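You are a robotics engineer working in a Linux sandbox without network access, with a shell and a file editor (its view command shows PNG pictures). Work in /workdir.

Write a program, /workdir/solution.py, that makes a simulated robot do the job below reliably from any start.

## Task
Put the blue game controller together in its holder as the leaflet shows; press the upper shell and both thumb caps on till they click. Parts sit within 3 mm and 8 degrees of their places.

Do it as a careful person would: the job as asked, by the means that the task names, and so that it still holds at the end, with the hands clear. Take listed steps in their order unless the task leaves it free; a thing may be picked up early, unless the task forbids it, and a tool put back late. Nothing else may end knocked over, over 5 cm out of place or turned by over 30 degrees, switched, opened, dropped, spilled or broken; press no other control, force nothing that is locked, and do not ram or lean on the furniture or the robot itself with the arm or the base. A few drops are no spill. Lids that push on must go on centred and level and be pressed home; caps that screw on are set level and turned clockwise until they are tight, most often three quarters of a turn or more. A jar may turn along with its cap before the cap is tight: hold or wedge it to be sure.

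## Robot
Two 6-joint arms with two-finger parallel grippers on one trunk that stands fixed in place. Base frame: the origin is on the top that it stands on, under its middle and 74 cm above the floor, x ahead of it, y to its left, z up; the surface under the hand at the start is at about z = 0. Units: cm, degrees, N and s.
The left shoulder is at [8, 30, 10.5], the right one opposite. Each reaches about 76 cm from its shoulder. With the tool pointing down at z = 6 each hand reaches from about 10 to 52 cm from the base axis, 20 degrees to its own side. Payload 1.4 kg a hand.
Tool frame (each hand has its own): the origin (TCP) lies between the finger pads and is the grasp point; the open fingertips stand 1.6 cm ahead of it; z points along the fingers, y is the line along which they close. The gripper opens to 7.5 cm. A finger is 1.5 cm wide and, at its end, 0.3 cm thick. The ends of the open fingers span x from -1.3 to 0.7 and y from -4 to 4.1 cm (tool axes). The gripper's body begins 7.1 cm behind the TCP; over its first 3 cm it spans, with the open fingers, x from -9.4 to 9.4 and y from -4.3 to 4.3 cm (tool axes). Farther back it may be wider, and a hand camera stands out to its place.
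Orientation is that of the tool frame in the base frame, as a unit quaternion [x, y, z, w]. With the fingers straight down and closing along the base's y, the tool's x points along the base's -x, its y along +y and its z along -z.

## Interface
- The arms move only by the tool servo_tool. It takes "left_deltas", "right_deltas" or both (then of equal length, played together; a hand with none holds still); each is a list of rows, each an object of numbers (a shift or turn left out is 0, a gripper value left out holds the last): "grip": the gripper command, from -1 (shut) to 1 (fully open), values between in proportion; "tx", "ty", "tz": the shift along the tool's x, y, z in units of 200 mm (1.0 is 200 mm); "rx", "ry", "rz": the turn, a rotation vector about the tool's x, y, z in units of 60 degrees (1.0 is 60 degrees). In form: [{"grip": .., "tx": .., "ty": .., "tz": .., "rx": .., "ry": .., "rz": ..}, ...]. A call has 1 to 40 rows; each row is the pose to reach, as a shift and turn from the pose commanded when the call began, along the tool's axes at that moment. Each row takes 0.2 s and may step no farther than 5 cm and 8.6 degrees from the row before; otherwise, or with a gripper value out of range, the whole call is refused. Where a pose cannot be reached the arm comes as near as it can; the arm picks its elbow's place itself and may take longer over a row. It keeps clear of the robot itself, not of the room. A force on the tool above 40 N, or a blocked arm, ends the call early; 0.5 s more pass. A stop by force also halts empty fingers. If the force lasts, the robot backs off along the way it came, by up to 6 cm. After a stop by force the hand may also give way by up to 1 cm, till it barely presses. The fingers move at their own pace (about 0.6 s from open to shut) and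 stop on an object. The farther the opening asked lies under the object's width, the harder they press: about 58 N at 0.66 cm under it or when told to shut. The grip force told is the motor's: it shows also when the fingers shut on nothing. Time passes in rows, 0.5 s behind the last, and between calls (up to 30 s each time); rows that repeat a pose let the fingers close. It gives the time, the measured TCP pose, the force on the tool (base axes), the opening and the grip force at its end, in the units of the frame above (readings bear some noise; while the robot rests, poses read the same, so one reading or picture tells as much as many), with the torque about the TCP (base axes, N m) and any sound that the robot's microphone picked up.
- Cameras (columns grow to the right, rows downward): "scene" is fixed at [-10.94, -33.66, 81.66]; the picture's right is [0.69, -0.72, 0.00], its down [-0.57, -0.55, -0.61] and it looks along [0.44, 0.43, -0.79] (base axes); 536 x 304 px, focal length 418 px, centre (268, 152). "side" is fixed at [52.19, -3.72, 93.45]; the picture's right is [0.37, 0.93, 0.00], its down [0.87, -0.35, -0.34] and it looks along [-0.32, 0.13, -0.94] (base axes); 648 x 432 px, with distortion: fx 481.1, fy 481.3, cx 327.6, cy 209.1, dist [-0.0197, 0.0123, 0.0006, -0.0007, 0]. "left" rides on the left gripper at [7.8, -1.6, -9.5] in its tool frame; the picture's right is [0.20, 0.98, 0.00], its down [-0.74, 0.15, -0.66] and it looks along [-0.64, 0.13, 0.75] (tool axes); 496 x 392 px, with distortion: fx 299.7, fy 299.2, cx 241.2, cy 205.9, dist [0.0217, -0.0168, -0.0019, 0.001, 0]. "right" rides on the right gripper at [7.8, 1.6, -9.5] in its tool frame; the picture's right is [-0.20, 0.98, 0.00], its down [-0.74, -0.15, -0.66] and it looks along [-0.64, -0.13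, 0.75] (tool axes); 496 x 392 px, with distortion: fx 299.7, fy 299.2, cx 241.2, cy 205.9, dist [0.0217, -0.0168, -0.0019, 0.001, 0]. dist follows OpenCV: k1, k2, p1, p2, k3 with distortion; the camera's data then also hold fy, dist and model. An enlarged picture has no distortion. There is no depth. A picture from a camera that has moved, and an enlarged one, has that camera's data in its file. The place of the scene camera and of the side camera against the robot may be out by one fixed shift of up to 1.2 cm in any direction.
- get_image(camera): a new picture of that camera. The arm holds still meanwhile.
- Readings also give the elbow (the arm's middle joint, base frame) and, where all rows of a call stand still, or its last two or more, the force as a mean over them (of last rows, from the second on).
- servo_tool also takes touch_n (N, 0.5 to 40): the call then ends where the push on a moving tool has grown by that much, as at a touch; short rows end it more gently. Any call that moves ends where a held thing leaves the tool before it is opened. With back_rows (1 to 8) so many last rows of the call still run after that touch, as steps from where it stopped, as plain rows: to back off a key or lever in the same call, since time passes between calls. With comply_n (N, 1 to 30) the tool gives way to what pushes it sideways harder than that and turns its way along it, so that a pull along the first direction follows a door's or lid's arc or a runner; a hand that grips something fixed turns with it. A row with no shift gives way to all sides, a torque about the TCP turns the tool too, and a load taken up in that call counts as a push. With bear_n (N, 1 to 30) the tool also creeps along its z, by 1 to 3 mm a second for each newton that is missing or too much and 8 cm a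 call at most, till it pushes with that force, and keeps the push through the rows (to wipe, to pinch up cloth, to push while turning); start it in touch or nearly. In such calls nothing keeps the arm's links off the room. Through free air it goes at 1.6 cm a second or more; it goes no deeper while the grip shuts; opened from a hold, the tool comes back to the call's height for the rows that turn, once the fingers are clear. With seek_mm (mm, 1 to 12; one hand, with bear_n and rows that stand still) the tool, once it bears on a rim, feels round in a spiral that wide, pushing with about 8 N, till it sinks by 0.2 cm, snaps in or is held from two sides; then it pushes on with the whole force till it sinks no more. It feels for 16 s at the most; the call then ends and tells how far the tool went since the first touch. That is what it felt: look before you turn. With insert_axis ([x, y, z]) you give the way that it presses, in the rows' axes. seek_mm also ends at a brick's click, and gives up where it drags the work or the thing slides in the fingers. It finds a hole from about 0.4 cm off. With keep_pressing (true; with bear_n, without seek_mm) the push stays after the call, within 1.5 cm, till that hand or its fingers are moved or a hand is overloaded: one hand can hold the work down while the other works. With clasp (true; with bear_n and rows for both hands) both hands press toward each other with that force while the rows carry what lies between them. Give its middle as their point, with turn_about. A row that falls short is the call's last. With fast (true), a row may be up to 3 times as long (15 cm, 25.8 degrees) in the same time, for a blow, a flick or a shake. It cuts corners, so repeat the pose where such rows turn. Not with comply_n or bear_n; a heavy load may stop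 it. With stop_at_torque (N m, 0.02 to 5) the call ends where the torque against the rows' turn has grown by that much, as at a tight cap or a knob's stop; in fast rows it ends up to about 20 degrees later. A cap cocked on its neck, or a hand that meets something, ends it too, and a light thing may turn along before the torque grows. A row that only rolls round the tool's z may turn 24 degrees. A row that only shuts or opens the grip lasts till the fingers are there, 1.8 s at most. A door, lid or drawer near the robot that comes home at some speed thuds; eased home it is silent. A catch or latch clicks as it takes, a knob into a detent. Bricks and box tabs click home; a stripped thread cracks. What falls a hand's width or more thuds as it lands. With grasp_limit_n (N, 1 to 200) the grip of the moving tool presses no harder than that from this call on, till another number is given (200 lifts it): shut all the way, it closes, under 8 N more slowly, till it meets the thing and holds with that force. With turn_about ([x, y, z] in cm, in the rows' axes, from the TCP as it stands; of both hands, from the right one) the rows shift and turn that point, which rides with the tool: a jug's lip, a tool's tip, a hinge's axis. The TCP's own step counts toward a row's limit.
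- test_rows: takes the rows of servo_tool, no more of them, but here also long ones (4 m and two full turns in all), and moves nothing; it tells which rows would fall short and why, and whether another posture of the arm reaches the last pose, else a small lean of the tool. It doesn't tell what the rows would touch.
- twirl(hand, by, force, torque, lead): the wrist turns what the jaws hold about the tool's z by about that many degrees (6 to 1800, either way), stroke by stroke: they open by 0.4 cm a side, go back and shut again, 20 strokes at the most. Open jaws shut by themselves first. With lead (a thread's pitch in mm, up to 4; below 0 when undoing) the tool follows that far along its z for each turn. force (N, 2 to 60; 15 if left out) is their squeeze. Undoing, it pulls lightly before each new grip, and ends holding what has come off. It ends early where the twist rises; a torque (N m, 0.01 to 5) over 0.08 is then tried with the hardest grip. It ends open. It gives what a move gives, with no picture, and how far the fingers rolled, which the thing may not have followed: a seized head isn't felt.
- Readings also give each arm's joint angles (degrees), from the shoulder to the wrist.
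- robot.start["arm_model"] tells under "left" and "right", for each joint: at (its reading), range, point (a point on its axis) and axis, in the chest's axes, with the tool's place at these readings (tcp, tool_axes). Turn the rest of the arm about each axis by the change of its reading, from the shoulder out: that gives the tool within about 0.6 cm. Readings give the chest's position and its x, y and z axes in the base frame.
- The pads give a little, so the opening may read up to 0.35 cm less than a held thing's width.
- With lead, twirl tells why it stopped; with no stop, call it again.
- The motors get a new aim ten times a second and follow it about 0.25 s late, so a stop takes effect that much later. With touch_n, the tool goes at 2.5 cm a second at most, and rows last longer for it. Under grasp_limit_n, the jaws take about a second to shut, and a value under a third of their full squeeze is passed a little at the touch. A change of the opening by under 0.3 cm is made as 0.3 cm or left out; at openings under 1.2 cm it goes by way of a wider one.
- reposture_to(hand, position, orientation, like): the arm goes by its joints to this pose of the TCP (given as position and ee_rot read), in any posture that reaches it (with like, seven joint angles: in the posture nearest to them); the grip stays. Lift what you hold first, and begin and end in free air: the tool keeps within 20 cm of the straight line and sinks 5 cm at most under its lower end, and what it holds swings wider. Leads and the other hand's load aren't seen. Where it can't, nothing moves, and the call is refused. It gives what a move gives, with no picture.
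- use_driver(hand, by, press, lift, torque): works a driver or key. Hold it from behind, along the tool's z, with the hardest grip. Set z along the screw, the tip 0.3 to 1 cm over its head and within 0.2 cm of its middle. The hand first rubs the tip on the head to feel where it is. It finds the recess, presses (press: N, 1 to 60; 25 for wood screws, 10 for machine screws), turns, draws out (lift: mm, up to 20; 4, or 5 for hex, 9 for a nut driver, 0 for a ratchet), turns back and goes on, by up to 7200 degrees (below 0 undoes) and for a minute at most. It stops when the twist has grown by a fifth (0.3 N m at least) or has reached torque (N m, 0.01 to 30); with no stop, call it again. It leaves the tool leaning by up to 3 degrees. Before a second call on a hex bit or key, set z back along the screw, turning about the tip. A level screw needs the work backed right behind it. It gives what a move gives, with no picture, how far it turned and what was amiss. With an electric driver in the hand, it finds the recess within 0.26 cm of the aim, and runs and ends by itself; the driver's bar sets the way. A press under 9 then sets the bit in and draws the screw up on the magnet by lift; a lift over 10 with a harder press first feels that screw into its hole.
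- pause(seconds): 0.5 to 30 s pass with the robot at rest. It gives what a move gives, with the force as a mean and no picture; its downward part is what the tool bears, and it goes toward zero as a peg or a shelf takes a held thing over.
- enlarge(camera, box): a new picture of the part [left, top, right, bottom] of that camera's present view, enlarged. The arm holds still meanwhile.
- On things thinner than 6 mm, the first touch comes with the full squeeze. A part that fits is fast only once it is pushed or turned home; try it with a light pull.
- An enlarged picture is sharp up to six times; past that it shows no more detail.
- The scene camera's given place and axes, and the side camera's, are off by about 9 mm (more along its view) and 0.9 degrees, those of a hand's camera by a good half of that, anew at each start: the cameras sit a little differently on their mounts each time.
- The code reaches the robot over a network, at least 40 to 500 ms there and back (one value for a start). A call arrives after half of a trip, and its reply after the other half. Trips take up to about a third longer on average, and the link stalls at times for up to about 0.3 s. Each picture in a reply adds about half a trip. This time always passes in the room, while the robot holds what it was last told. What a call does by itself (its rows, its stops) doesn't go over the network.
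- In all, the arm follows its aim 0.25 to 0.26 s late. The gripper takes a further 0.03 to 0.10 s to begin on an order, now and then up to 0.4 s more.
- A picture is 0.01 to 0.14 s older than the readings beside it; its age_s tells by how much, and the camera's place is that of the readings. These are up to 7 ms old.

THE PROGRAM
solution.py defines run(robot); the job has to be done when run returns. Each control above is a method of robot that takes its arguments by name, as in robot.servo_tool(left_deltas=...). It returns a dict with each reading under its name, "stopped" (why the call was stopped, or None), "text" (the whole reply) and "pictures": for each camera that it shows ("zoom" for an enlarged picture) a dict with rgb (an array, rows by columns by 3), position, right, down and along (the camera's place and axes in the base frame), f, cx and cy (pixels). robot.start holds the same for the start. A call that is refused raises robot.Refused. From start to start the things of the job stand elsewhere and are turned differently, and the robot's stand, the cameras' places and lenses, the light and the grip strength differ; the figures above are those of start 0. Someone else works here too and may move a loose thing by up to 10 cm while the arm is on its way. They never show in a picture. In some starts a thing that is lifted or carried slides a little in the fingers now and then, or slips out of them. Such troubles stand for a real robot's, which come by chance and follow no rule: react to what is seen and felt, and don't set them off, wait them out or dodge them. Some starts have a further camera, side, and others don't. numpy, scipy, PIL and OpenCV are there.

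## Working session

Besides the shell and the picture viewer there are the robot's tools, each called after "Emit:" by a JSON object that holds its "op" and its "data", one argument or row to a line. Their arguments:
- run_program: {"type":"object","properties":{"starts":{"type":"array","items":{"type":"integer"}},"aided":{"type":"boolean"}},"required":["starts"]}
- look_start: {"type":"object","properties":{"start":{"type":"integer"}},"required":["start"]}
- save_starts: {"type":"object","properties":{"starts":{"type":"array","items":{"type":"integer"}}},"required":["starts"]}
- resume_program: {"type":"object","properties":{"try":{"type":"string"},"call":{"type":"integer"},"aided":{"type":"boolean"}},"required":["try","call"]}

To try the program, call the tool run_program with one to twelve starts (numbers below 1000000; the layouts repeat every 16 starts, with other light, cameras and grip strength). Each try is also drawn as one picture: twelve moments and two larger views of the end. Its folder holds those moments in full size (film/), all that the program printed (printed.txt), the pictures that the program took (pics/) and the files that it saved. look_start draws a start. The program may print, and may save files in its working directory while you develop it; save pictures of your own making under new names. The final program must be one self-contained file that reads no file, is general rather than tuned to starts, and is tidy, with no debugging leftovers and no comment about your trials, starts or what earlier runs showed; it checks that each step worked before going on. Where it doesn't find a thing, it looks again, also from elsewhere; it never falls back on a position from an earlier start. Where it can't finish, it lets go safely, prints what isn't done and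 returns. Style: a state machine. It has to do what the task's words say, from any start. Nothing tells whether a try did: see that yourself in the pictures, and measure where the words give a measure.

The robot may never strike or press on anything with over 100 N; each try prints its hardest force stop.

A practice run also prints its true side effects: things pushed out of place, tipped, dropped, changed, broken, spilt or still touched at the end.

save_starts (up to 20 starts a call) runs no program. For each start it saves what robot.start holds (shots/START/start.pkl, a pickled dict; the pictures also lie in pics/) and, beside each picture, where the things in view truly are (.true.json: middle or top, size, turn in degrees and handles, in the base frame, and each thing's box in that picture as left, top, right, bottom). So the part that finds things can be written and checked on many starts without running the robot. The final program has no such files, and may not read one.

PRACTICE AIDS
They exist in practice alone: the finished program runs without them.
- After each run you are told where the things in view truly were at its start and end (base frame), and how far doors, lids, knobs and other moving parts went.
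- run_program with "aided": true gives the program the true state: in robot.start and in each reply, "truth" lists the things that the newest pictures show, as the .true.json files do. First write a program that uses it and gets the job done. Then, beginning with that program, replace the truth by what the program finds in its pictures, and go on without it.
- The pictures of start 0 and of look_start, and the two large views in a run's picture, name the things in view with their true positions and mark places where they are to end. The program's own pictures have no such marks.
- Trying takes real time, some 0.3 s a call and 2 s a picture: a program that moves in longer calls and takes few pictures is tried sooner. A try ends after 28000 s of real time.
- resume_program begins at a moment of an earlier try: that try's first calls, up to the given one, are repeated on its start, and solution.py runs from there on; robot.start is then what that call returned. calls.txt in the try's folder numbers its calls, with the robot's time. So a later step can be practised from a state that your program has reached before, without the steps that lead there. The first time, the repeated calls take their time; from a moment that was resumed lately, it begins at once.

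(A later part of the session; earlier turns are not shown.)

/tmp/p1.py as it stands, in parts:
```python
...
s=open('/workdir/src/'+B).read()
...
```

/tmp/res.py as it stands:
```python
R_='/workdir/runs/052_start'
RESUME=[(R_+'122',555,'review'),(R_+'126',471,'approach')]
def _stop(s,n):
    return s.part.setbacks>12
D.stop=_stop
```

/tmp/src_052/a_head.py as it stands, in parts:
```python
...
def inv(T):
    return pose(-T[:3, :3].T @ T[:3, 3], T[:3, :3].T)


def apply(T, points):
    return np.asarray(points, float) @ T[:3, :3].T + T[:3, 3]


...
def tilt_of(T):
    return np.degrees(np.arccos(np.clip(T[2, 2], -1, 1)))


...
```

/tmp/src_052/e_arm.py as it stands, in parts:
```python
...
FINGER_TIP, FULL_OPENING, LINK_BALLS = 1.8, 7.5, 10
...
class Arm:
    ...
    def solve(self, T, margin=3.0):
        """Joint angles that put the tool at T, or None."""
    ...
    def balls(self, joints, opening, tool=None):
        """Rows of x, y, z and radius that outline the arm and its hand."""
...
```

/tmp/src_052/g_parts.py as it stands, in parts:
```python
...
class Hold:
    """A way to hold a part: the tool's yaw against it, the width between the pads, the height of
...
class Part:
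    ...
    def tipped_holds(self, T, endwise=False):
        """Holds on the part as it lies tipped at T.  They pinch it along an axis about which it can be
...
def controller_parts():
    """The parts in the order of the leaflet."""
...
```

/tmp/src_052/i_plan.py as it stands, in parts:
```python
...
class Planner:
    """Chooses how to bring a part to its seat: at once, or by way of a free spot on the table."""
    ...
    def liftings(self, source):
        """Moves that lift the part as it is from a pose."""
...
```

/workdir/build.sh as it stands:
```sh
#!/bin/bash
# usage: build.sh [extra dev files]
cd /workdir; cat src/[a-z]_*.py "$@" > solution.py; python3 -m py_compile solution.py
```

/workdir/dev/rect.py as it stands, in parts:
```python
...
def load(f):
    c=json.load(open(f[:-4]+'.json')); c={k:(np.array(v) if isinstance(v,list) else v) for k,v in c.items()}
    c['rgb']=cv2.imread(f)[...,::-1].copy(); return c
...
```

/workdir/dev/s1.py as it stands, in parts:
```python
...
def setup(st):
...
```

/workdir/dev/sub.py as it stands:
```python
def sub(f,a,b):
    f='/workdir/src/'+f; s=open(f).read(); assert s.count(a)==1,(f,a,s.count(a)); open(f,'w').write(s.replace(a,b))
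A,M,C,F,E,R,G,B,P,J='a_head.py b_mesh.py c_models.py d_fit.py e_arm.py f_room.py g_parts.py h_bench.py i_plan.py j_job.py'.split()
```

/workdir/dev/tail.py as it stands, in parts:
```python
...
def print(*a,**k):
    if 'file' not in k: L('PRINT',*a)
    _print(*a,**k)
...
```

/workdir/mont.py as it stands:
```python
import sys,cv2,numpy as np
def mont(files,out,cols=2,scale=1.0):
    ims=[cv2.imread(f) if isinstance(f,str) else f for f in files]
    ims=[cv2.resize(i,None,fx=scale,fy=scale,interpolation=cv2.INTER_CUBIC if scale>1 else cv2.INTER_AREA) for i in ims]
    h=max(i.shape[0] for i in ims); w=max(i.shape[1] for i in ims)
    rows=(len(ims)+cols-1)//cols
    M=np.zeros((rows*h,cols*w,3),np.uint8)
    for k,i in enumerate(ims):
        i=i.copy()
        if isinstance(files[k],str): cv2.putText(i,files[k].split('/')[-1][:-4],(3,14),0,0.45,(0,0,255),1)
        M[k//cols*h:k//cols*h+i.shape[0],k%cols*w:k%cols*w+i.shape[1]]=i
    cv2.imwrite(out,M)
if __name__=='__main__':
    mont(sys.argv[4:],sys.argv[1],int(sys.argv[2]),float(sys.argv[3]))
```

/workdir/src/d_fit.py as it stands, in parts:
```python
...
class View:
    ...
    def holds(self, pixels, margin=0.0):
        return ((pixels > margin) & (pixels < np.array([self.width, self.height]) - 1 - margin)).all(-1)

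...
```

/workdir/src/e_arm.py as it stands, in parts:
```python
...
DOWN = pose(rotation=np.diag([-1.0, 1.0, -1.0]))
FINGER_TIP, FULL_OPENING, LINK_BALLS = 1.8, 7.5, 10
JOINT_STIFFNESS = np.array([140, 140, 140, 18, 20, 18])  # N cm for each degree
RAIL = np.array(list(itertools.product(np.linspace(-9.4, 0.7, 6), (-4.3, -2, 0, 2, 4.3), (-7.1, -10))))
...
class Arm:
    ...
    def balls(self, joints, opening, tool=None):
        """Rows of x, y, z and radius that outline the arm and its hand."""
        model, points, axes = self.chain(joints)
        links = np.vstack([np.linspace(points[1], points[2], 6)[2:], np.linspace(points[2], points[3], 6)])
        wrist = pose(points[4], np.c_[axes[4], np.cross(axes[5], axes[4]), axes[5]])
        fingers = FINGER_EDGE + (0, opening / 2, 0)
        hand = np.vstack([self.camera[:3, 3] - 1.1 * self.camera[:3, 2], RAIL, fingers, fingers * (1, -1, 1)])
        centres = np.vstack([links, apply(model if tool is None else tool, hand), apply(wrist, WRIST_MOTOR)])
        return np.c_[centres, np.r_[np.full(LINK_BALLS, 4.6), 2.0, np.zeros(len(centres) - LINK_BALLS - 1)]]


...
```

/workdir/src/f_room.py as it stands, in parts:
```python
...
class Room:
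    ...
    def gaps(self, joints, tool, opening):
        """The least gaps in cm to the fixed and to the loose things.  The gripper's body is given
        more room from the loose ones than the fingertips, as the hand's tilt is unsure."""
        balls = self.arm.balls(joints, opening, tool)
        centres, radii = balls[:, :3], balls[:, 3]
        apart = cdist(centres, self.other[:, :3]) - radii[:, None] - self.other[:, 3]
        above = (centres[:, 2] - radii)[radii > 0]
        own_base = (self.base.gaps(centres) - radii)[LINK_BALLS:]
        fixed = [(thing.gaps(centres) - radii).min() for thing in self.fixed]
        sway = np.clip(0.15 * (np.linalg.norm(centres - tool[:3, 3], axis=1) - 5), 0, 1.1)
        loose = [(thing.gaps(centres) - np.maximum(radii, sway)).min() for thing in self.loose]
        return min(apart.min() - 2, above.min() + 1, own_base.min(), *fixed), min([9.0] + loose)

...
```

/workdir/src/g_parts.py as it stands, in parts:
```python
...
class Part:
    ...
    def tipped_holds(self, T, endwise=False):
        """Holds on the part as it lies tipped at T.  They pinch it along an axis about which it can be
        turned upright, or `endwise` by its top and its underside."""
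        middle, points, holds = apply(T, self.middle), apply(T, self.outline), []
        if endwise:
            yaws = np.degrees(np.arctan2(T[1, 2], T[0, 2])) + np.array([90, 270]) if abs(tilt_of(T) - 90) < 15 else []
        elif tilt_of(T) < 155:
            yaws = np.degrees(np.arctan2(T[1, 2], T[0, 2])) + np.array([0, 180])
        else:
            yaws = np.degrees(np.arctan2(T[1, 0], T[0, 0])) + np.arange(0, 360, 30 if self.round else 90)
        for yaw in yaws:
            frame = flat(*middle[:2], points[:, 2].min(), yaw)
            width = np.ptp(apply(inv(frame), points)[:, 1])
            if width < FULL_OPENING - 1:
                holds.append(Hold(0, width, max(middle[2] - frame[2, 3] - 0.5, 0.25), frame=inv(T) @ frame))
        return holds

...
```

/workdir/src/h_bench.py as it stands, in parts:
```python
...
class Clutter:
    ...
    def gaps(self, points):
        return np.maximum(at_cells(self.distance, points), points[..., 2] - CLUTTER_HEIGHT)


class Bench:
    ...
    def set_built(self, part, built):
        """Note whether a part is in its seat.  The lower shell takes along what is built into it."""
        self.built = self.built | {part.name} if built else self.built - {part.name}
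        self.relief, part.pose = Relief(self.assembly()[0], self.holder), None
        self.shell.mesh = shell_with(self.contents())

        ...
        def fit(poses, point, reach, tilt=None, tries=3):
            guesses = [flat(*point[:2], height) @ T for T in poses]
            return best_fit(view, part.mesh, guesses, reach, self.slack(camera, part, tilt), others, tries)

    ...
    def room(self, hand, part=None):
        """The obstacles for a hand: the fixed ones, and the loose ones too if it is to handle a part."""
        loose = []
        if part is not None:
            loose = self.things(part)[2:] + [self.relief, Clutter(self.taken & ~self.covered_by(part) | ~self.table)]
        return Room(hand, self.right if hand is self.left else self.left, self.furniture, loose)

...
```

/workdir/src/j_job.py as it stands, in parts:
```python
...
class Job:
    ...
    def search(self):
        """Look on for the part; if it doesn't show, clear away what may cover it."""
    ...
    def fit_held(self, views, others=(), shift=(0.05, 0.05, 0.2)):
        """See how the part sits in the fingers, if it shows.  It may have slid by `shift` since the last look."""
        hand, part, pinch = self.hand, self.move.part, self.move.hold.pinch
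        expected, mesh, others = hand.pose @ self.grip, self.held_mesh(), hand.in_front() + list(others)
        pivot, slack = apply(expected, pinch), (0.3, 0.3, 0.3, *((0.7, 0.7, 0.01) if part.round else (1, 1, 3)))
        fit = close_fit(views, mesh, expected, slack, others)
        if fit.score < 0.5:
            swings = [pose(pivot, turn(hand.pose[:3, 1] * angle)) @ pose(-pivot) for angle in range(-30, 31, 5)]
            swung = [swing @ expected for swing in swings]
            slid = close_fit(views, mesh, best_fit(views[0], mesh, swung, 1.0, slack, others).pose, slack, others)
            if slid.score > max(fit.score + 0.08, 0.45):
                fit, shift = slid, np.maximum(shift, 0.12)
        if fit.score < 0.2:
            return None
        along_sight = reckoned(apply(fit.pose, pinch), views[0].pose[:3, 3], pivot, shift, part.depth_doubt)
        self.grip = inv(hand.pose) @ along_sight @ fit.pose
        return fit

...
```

View /tmp/m.png

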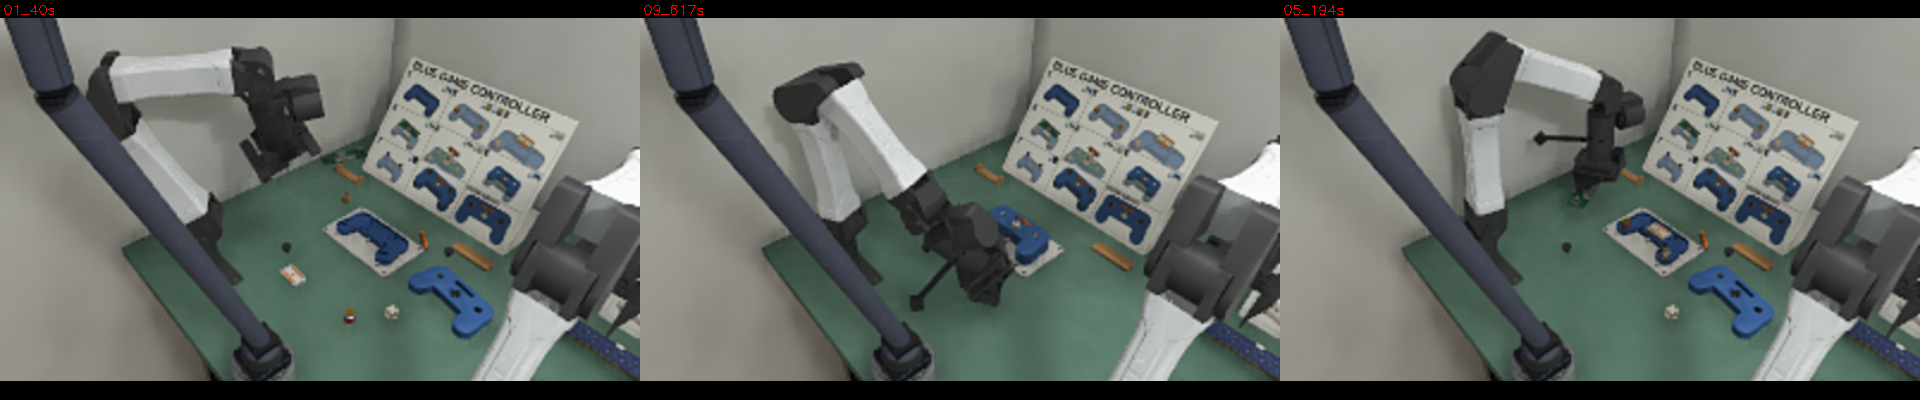

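```bash
cd /workdir; export OMP_NUM_THREADS=1; (python3 dev/s1.py 0 1 2 3 4 5 6 7 > /tmp/a0.txt & python3 dev/s1.py 8 9 10 11 12 13 14 15 > /tmp/a1.txt; wait); cat > /tmp/p3.py <<'EOF'
exec(open('/workdir/dev/sub.py').read())
sub(E,'''FINGER_TIP, FULL_OPENING, LINK_BALLS = 1.8, 7.5, 10
''','''FINGER_TIP, FULL_OPENING = 1.8, 7.5
LINK_RADII = (4.6, 4.6, 5.0, 7.8, 7.8, 5.5, 4.6, 4.6, 4.6, 4.6)  # from the upper arm by the elbow to the wrist
''')
sub(E,'''np.r_[np.full(LINK_BALLS, 4.6), 2.0, np.zeros(len(centres) - LINK_BALLS - 1)]]''','''np.r_[LINK_RADII, 2.0, np.zeros(len(centres) - len(LINK_RADII) - 1)]]''')
sub(R,'[LINK_BALLS:]','[len(LINK_RADII):]')
EOF
python3 /tmp/p3.py; grep -n LINK_BALLS src/*.py; (python3 dev/s1.py 0 1 2 3 4 5 6 7 > /tmp/b0.txt & python3 dev/s1.py 8 9 10 11 12 13 14 15 > /tmp/b1.txt; wait); cat /tmp/a0.txt /tmp/a1.txt | sed 's/ [0-9.]*s on it.*//' > /tmp/a.txt; cat /tmp/b0.txt /tmp/b1.txt | sed 's/ [0-9.]*s on it.*//' > /tmp/b.txt; wc -l /tmp/a.txt; diff /tmp/a.txt /tmp/b.txt
```

```text
54 /tmp/a.txt
4c4
< 0 right upper shell cost 0.3 (180, 5.59, [0.0, 1.8]) open 7.2 tool yaw 100 tilt 0 from [ 23.71 -11.82   0.  ] spot (array([17.42, -7.54]), -60) 
---
> 0 right upper shell cost 0.3 (180, 5.59, [0.0, 1.8]) open 7.2 tool yaw 100 tilt 0 from [ 23.71 -11.82   0.  ] spot (array([22.45, -7.58]), -30) 
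11c11
< 2 right upper shell cost 0.6 (180, 5.59, [0.0, 1.8]) open 7.2 tool yaw 108 tilt 0 from [ 31.51 -10.43   0.  ] spot (array([14.91,  2.5 ]), -90) 
---
> 2 left upper shell cost 0.7 (0, 5.59, [0.0, 1.8]) open 7.2 tool yaw -72 tilt 15 from [ 31.51 -10.43   0.  ] spot (array([14.91,  2.5 ]), -90) 
18c18
< 5 right upper shell cost 0.1 (180, 5.59, [0.0, 1.8]) open 7.2 tool yaw 73 tilt 0 from [32.51 -8.67  0.  ] spot (array([22.41, -5.  ]), -90) 
---
> 5 right upper shell cost 0.1 (180, 5.59, [0.0, 1.8]) open 7.2 tool yaw 73 tilt 0 from [32.51 -8.67  0.  ] spot (array([22.42, -2.46]), -120) 
21c21
< 6 right board cost 0.9 (270, 2.4, [0.0, -0.8]) open 4.0 tool yaw -17 tilt 0 from [21.2  9.1  0. ] spot (array([22.5,  5. ]), -150) 
---
> 6 left board cost 0.1 (270, 2.4, [0.0, -0.8]) open 4.0 tool yaw -17 tilt 0 from [21.2  9.1  0. ] spot (array([22.5, 12.5]), -60) 
23c23
< 6 right upper shell cost 0.4 (180, 5.59, [0.0, 1.8]) open 7.2 tool yaw 86 tilt 0 from [ 40.41 -13.89   0.  ] spot (array([17.41,  5.  ]), -90) 
---
> 6 right upper shell cost 0.4 (180, 5.59, [0.0, 1.8]) open 7.2 tool yaw 86 tilt 0 from [ 40.41 -13.89   0.  ] spot (array([14.91,  0.  ]), -90) 
25c25
< 7 left board cost 1.6 (0, 1.58, [5, 0]) open 3.2 tool yaw -88 tilt 0 from [18.3 30.5  0. ] spot (array([35. , 32.5]), -60) 
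---
> 7 left board cost 2.4 (105, 0.42, [5, 0]) open 2.4 tool yaw 17 tilt 0 from [18.3 30.5  0. ] spot (array([35. , 32.5]), -90) 
49c49
< 14 right upper shell cost 0.3 (0, 5.59, [0.0, 1.8]) open 7.2 tool yaw 89 tilt 0 from [38.69 -7.8   0.  ] spot (array([ 17.5 , -10.09]), 0) 
---
> 14 right upper shell cost 0.3 (0, 5.59, [0.0, 1.8]) open 7.2 tool yaw 89 tilt 0 from [38.69 -7.8   0.  ] spot (array([14.96,  7.42]), -30) 
53c53
< 15 right upper shell cost 0.5 (180, 5.59, [0.0, 1.8]) open 7.2 tool yaw 90 tilt 0 from [ 39.91 -10.1    0.  ] spot (array([24.92, -4.96]), -120) 
---
> 15 right upper shell cost 0.5 (180, 5.59, [0.0, 1.8]) open 7.2 tool yaw 90 tilt 0 from [ 39.91 -10.1    0.  ] spot (array([24.92, -5.04]), -60) 
```

```bash
cd /workdir; cat > dev/t24.py <<'EOF'
exec(open('/workdir/dev/s1.py').read().split("if __name__")[0])
job=setup(7); b=job.bench
for p in b.parts[1:4]: p.pose=None; b.set_built(p,True)
p=b.parts[4]; pl=Planner(b,p); print(b.holder[:3,3])
for m in sorted(pl.liftings(p.pose),key=lambda m:m.cost)[:6]:
    t=m.source@m.grasp; q=m.hand.arm.solve(t); balls=m.hand.arm.balls(q,m.opening,t); room=pl.rooms[m.hand]
    print(m.hand.name,round(m.cost,2),m.hold.yaw,m.hold.width,m.hold.middle,q.round(),balls[3],[(round((s.gaps(balls[:,:3])-balls[:,3]).min(),1),(s.gaps(balls[:,:3])-balls[:,3]).argmin()) for s in room.fixed],room.gaps(q,t,m.opening))
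EOF
python3 dev/t24.py
```

```text
[36.8 12.   0. ]
left 2.01 90 1.58 (5, 0) [ 11.  -0. 134.  61.  87.  13.] [ 7.74 29.67 36.92  7.8 ] [(np.float64(19.7), np.int64(151)), (np.float64(48.9), np.int64(9)), (np.float64(8.0), np.int64(3)), (np.float64(16.8), np.int64(61))] (np.float64(2.6540478599935646), np.float64(3.0836774932520594))
left 2.16 0 1.58 (5, 0) [ 46.  -9. 142.  59. 100. -41.] [ 4.53 31.54 36.59  7.8 ] [(np.float64(28.3), np.int64(151)), (np.float64(34.9), np.int64(148)), (np.float64(6.2), np.int64(3)), (np.float64(9.7), np.int64(8))] (np.float64(3.280912509616993), np.float64(1.6236261891680892))
left 2.29 0 1.58 (5, 0) [ 35. -23. 147.  56.  90. -53.] [-0.72 34.76 34.85  7.8 ] [(np.float64(28.7), np.int64(151)), (np.float64(40.9), np.int64(148)), (np.float64(2.9), np.int64(3)), (np.float64(11.4), np.int64(11))] (np.float64(2.936501684660361), np.float64(1.6457392685187227))
left 2.36 105 0.42 (5, 0) [ 11. -20. 142.  57.  90.  28.] [-0.72 31.3  35.39  7.8 ] [(np.float64(24.9), np.int64(151)), (np.float64(47.3), np.int64(10)), (np.float64(6.4), np.int64(3)), (np.float64(14.8), np.int64(10))] (np.float64(2.9870755164456657), np.float64(2.7498129435010643))
left 2.44 180 1.58 (5, 0) [  0. -32. 151.  61.  90.  92.] [-6.   30.09 32.9   7.8 ] [(np.float64(28.9), np.int64(151)), (np.float64(43.1), np.int64(10)), (np.float64(7.6), np.int64(3)), (np.float64(14.0), np.int64(10))] (np.float64(2.9119069784444207), np.float64(1.5742682322905992))
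left 2.62 135 0.42 (5, 0) [  5. -24. 145.  59.  90.  52.] [-2.51 30.71 34.72  7.8 ] [(np.float64(26.2), np.int64(151)), (np.float64(44.1), np.int64(10)), (np.float64(7.0), np.int64(3)), (np.float64(11.6), np.int64(10))] (np.float64(4.164646734907031), np.float64(2.1146865582142595))
```

```bash
cd /workdir/runs/053_start122/f; python3 /workdir/mont.py /tmp/m.png 4 0.95 $(ls | grep -E "^0(10|11|12|14|18|19|20|30|31|32|34|35)_.*jpg")
```

```text
(no output)
```

View /tmp/m.png

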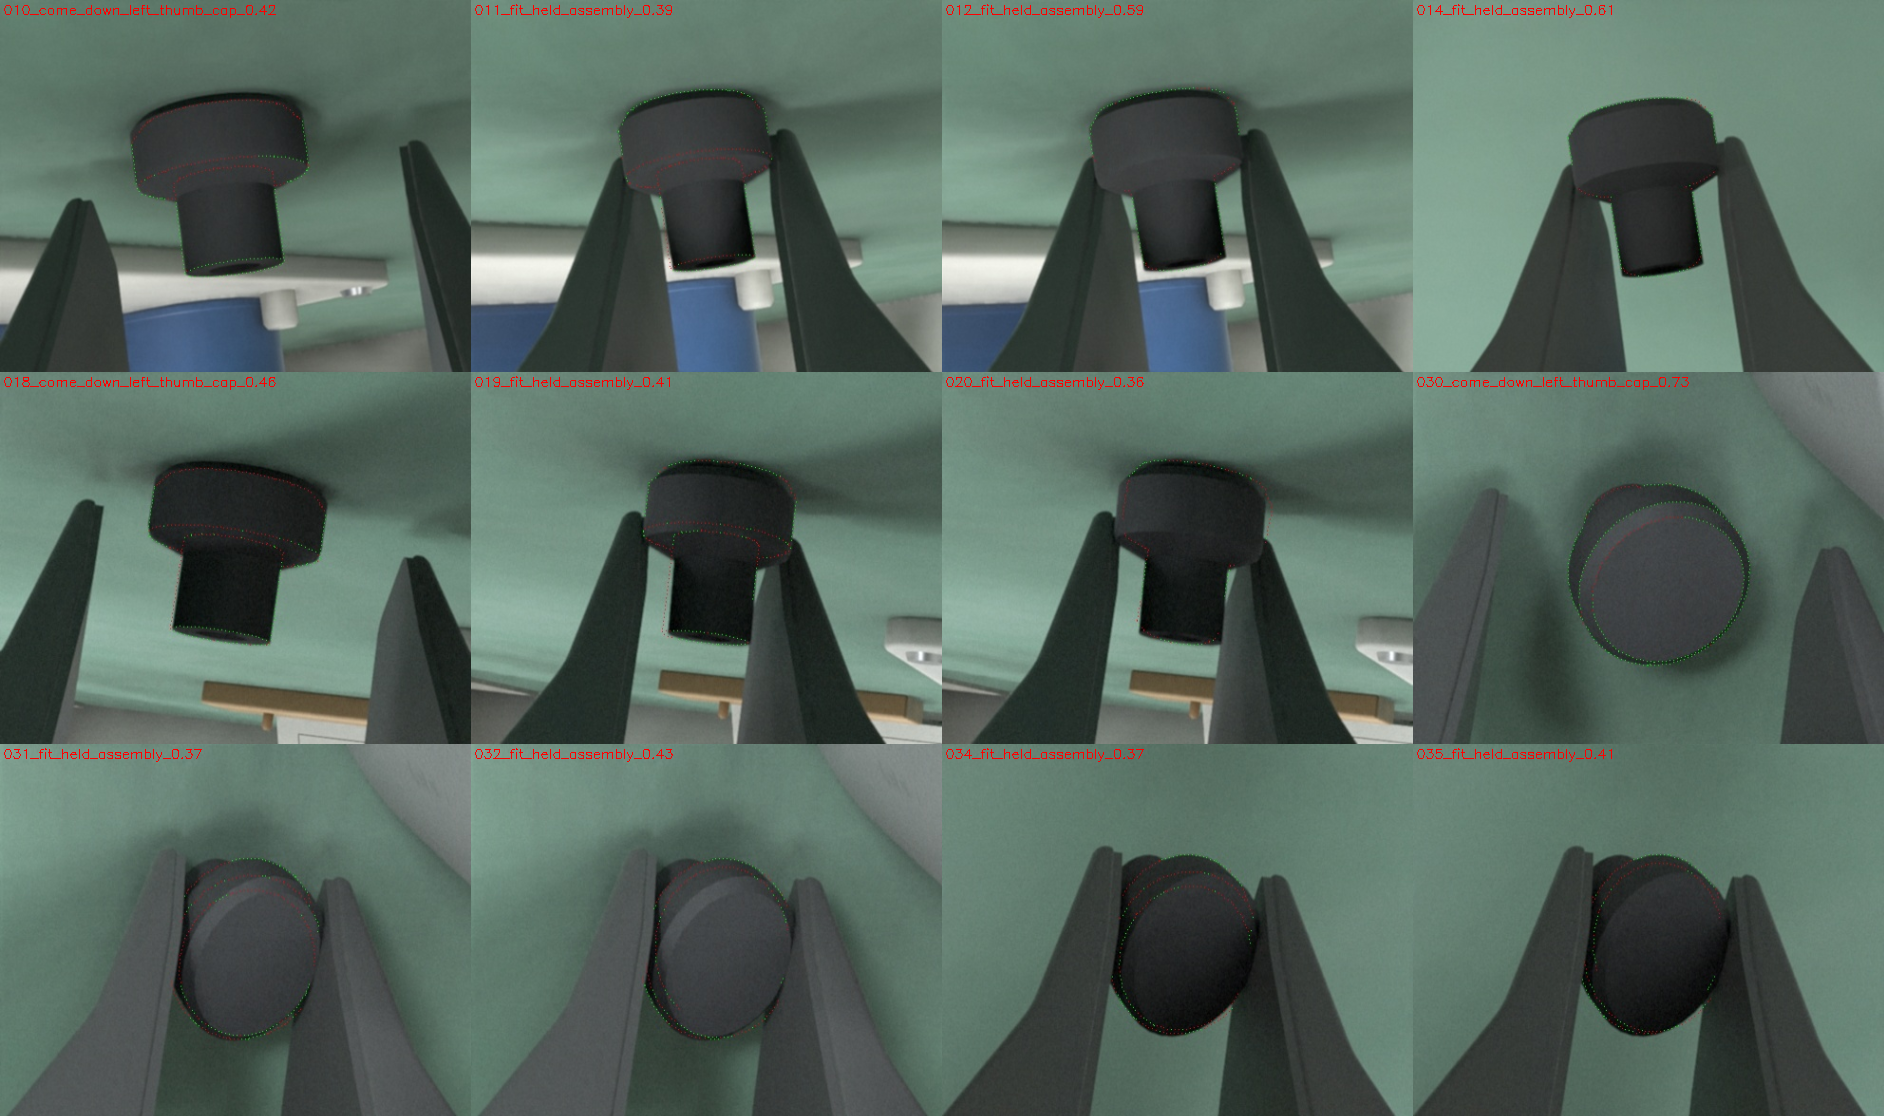

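```bash
cd /workdir; cat > /tmp/p4.py <<'EOF'
exec(open('/workdir/dev/sub.py').read())
sub(G,'''            width = np.ptp(apply(inv(frame), points)[:, 1])
            if width < FULL_OPENING - 1:
                holds.append(Hold(0, width, max(middle[2] - frame[2, 3] - 0.5, 0.25), frame=inv(T) @ frame))
''','''            local = apply(inv(frame), points)
            width = np.ptp(local[:, 1])
            widest = local[np.abs(local[:, 1]) > width / 2 - 0.12]
            x, _, z = (widest.min(0) + widest.max(0)) / 2
            if width < FULL_OPENING - 1:
                holds.append(Hold(0, width, max(z - 0.5, 0.2), (x, 0), inv(T) @ frame))
''')
sub(G,'''        """Holds on the part as it lies tipped at T.  They pinch it along an axis about which it can be
        turned upright, or `endwise` by its top and its underside."""''','''        """Holds on the part as it lies tipped at T.  They pinch it where it is widest along an axis about
        which it can be turned upright, or `endwise` by its top and its underside."""''')
sub(J,'''            if slid.score > max(fit.score + 0.08, 0.45):''','''            if slid.score > max(fit.score + 0.08, 0.45) and slid.score * slid.count > fit.score * fit.count:''')
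EOF
python3 /tmp/p4.py; cat > dev/t25.py <<'EOF'
exec(open('/workdir/dev/load.py').read())
for p in controller_parts()[1:-1]:
    seen=set()
    for T in p.tipped:
        k=round(tilt_of(T))
        if (k,round(T[2,0],1)) in seen: continue
        seen.add((k,round(T[2,0],1)))
        print(p.name,k,'mid z %.2f'%apply(T,p.middle)[2],[(round(h.width,2),round(h.tip,2),round(h.middle[0],2)) for h in p.tipped_holds(T)[:2]+p.tipped_holds(T,True)[:1]])
EOF
python3 dev/t25.py | sed 's/np.float64//g'; python3 - <<'EOF'
import glob,re
# earlier swung fits: first vs second fit_held in the same call
for run in sorted(glob.glob('/workdir/runs/04*')+glob.glob('/workdir/runs/05*')+glob.glob('/workdir/runs/039*')):
    prev=None
    try: L=open(run+'/log.txt').readlines()
    except: continue
    for l in L:
        m=re.search(r'^\[(\d+) .*#(\d+) fit_held (.*) score ([\d.]+) n (\d+).*tilt ([\d.]+)',l)
        if m and prev and prev.group(1)==m.group(1):
            a,b=float(prev.group(4)),float(m.group(4))
            if b>max(a+.08,.45): print(run[14:],m.group(2),m.group(3),a,prev.group(5),prev.group(6),'->',b,m.group(5),m.group(6),'KEEP' if b*int(m.group(5))>a*int(prev.group(5)) else 'reject')
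        prev=m
EOF
```

```text
red motor 90 mid z 0.99 [((1.99), (0.49), (-0.28)), ((1.99), (0.49), (0.28)), ((2.3), (0.49), (0.0))]
red motor 180 mid z 1.15 [((1.99), (0.93), (-0.0)), ((1.98), (0.93), (0.0))]
yellow motor 90 mid z 0.99 [((1.99), (0.49), (-0.28)), ((1.99), (0.49), (0.28)), ((2.3), (0.49), (0.0))]
yellow motor 180 mid z 1.15 [((1.99), (0.93), (-0.0)), ((1.98), (0.93), (0.0))]
battery 90 mid z 1.51 [((4.8), (1.01), (-0.0)), ((4.8), (1.01), (0.0)), ((1.0), (1.01), (0.0))]
battery 180 mid z 0.50 [((3.02), 0.2, (0.0)), ((4.8), 0.2, (-0.0))]
key row 90 mid z 0.45 [((5.0), 0.2, (-0.59)), ((5.0), 0.2, (0.59)), ((1.7), 0.2, (0.0))]
cross key 98 mid z 1.20 [((2.51), (0.76), (-0.44)), ((2.51), (0.76), (0.44)), ((1.92), (0.87), (0.0))]
cross key 98 mid z 1.20 [((2.51), (0.76), (-0.44)), ((2.51), (0.76), (0.44)), ((1.94), (0.7), (0.0))]
cross key 180 mid z 0.85 [((2.51), (0.8), (-0.0)), ((2.51), (0.8), (0.0))]
left thumb cap 40 mid z 1.03 [((2.01), (0.87), (0.29)), ((2.01), (0.87), (-0.29))]
left thumb cap 68 mid z 0.86 [((2.01), (0.53), (0.43)), ((2.01), (0.53), (-0.43))]
left thumb cap 90 mid z 1.01 [((2.01), (0.51), (0.49)), ((2.01), (0.51), (-0.49)), ((1.7), (0.51), (0.0))]
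left thumb cap 180 mid z 0.85 [((2.01), 0.2, (-0.0)), ((2.01), 0.2, (-0.0))]
039_start43 91 yellow motor 0.47 214 1.6 -> 0.76 236 10.0 KEEP
039_start47 173 key row 0.47 195 2.4 -> 0.56 184 5.4 KEEP
043_start53 90 yellow motor 0.42 312 0.5 -> 0.66 266 6.7 KEEP
043_start54 380 yellow motor 0.41 361 24.8 -> 0.53 375 18.0 KEEP
044_start48 358 assembly 0.41 221 177.9 -> 0.56 132 164.5 reject
044_start51 85 red motor 0.3 337 100.3 -> 0.54 347 99.8 KEEP
044_start52 85 red motor 0.45 211 97.4 -> 0.56 198 97.0 KEEP
048_start110 83 yellow motor 0.42 274 0.6 -> 0.75 323 9.2 KEEP
052_start114 80 yellow motor 0.4 302 1.3 -> 0.67 265 8.2 KEEP
052_start114 106 board 0.43 630 15.2 -> 0.71 647 9.7 KEEP
053_start122 12 assembly 0.39 251 178.9 -> 0.59 135 154.4 reject
```

```bash
cd /workdir; ./build.sh dev/tail.py /tmp/res.py; python3 -c "import ast;ast.parse(open('solution.py').read())"
```

```text
(no output)
```

Emit:
{"op": "resume_program", "data": {
  "try": "052_start122",
  "call": 555
}}

```text
start 122: the program ran to its end; ended at 776 s after 206 calls; force stops 0; side effects: none; picture: runs/055_start122/film.png
truly, at the start (base frame, cm): red rumble motor middle [18.4, -0.4, 1.2], turned 168.0 degrees; yellow rumble motor middle [41.9, 26.0, 1.2], turned 65.0 degrees; battery pack middle [16.9, 14.2, 0.6], turned -94.0 degrees; controller board middle [54.5, 40.7, 1.1], turned 159.0 degrees; cross key middle [25.1, -4.7, 0.9], turned 128.0 degrees; orange key row middle [44.7, 4.5, 0.9], turned -128.0 degrees; upper controller shell middle [35.8, -9.6, 1.0], turned -99.0 degrees; thumb cap middle [20.7, 21.2, 0.9], turned 47.0 degrees; thumb cap middle [45.7, -1.4, 0.9], turned 115.0 degrees; key switch middle [32.8, -30.5, 0.8], turned -90.0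 degrees; keypad board middle [47.0, -35.0, 2.4], turned -90.0 degrees; key switch middle [33.2, -35.5, 0.8], turned -90.0 degrees; long board rest middle [47.0, -35.0, 0.7], turned -90.0 degrees; small board rest middle [49.5, 33.1, 0.7], turned -89.0 degrees; key switch middle [27.0, -25.5, 0.8], turned -90.0 degrees; lower controller shell middle [36.8, 12.0, 1.7], turned -90.0 degrees
truly, at the end (base frame, cm): controller board middle [38.5, 12.0, 3.2], turned -91.0 degrees; cross key middle [37.7, 12.0, 3.2], turned 179.0 degrees; orange key row middle [39.9, 12.0, 3.2], turned -90.0 degrees; upper controller shell middle [36.8, 12.0, 2.8], turned -90.0 degrees; thumb cap middle [38.5, 7.0, 4.3], turned 61.0 degrees; thumb cap middle [38.6, 17.0, 4.3], turned -45.0 degrees; keypad board middle [47.0, -35.0, 2.4], turned -90.0 degrees; small board rest middle [49.5, 33.1, 0.7], turned -89.0 degrees; key switch middle [33.2, -35.5, 0.8], turned -90.0 degrees; long board rest middle [47.0, -35.0, 0.7], turned -90.0 degrees; key switch middle [27.0, -25.5, 0.8], turned -90.0 degrees; lower controller shell middle [36.8, 12.0, 1.7], turned -90.0 degrees; keypad case middle [36.2, -50.0, 1.0], turned -90.0 degrees; thumb cap rest middle [49.0, -5.0, 0.7], turned -90.0 degrees; leaflet middle [63.6, 12.0, 13.3], turned -90.0 degrees; leaflet middle [63.6, -50.0, 13.3], turned -90.0 degrees
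the controller is assembled
```

```bash
cd /workdir; grep -E "move |locate|PRINT|STOP|SAYS|fit_held" runs/055_start122/log.txt | cut -c1-190 | head -24; ./build.sh dev/tail.py
```

```text
[560 7s]   move left left thumb cap cost 0.0 (60, 2.0, [0.0, 0.0]) open 3.6 tool yaw -45 tilt 0 from [25.06  7.48  0.  ] tilt 0 spot None  
[563 12s]    #4 locate left thumb cap score 0.67 n 136 at [25.13  8.25  1.25] yaw 136.1 tilt 177.8 moved [ 0.2  -0.06 -0.45  0.82  2.03 -0.  ] left
[564 17s]   move right left thumb cap cost 2.7 (0, np.float64(2.03), [-0.0, 0.0]) open 3.6 tool yaw 60 tilt 43 from [25.11  7.86  1.73] tilt 178 spot (array([25.69, -0.43]), -153, 107)  
[569 25s]    #6 locate left thumb cap score 0.64 n 138 at [24.17  9.93  2.75] yaw -81.7 tilt 178.7 moved [-1.45 -2.37  1.05 -0.95  0.82 -0.  ] right
[570 31s]   move right left thumb cap cost -1.9 (0, np.float64(2.01), [-0.0, 0.0]) open 3.6 tool yaw 60 tilt 43 from [24.63  8.91  1.72] tilt 179 spot (array([23.21, -0.41]), -150, 106)  AT
[583 39s]    #10 fit_held assembly score 0.39 n 247 at [24.68  8.02  1.78] yaw -123.6 tilt 179.0 moved [-0.32 -0.52  0.07 -0.15  0.52 -0.  ] 
[583 40s]    #11 fit_held assembly score 0.59 n 132 at [25.02  8.45  1.59] yaw -76.9 tilt 154.5 moved [-0.01 -0.03  0.01  1.07  1.14 -0.74] 
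[588 47s]    #13 fit_held assembly score 0.54 n 204 at [26.31 -2.15  8.02] yaw -150.0 tilt 105.6 moved [0.01 0.08 0.43 0.03 0.19 0.24] 
[595 53s]   move left left thumb cap cost 3.3 (0, np.float64(2.01), [-0.4, 0.0]) open 3.6 tool yaw -30 tilt 43 from [23.26 -0.29  1.39] tilt 106 spot (array([20.4 ,  7.73]), -90, 33)  
[600 59s]    #14 locate left thumb cap score 0.68 n 83 at [25.61  0.42  1.24] yaw -99.2 tilt 83.2 moved [-0.96  0.44  0.23  1.15  6.65  0.84] left
[601 64s]   move left left thumb cap cost 9.2 (0, np.float64(1.86), [-0.0, 0.0]) open 3.5 tool yaw -99 tilt 0 from [24.5   0.2   0.88] tilt 83 spot (array([18.03, -1.85]), -39, 83)  
[604 70s]    #15 locate left thumb cap score 0.66 n 111 at [23.67 -0.28  0.66] yaw -129.0 tilt 69.7 moved [ 0.03  0.03  0.11 -0.66 -1.6   1.29] left
[605 73s]   move left left thumb cap cost 1.3 (0, np.float64(2.01), [-0.4, 0.0]) open 3.6 tool yaw -39 tilt 27 from [23.98 -0.22  0.58] tilt 70 spot (array([24.91, 12.34]), 149, 13)  
[608 80s]    #17 locate left thumb cap score 0.71 n 125 at [24.3  -0.48  0.3 ] yaw -126.1 tilt 69.0 moved [ 0.21 -0.34 -0.7  10.5  18.19 -7.14] left
[609 82s]   move left left thumb cap cost -4.6 (0, np.float64(2.01), [-0.4, 0.0]) open 3.6 tool yaw -37 tilt 27 from [24.14 -0.34  0.57] tilt 69 spot (array([24.91, 12.35]), 151, 12)  AT
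[619 88s]    #22 fit_held assembly score 0.56 n 180 at [23.95 -0.2   0.63] yaw -126.4 tilt 68.6 moved [-0.09  0.13  0.08  0.01 -0.22  0.37] 
[624 94s]    #24 fit_held assembly score 0.59 n 250 at [23.1   9.24  6.52] yaw 151.3 tilt 12.3 moved [-0.01  0.01  0.1  -0.36 -0.09  0.05] 
[630 99s]   move left left thumb cap cost 0.0 (60, 2.0, [0.0, 0.0]) open 3.6 tool yaw -44 tilt 0 from [25.06 12.44  0.  ] tilt 0 spot None  
[633 102s]    #25 locate left thumb cap score 0.67 n 156 at [24.93 12.16 -0.02] yaw -0.0 tilt 0.0 moved [ 0.02 -0.02 -0.02  0.    0.01 -0.  ] left
[634 103s]   move left left thumb cap cost -2.5 (60, 2.0, [0.0, 0.0]) open 3.6 tool yaw -45 tilt 0 from [24.99 12.3   0.  ] tilt 0 spot None  AT
[645 109s]    #30 fit_held assembly score 0.57 n 222 at [24.9  12.32  0.11] yaw -105.0 tilt 0.4 moved [-0.06  0.1   0.11  0.26  0.25 -0.  ] 
[650 113s]    #31 fit_held assembly score 0.57 n 188 at [38.62 17.33  6.2 ] yaw -90.7 tilt 0.3 moved [-0.06  0.02  0.08 -0.19  0.04  0.  ] 
[654 118s]    #33 fit_held assembly score 0.54 n 188 at [38.63 17.51  4.58] yaw -90.4 tilt 0.5 moved [-0.07  0.02  0.09 -0.    0.09 -0.  ] 
[657 122s]    #35 fit_held assembly score 0.48 n 191 at [38.53 17.41  4.22] yaw -90.4 tilt 0.8 moved [-0.07  0.02  0.09  0.05  0.23  0.  ] 
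```

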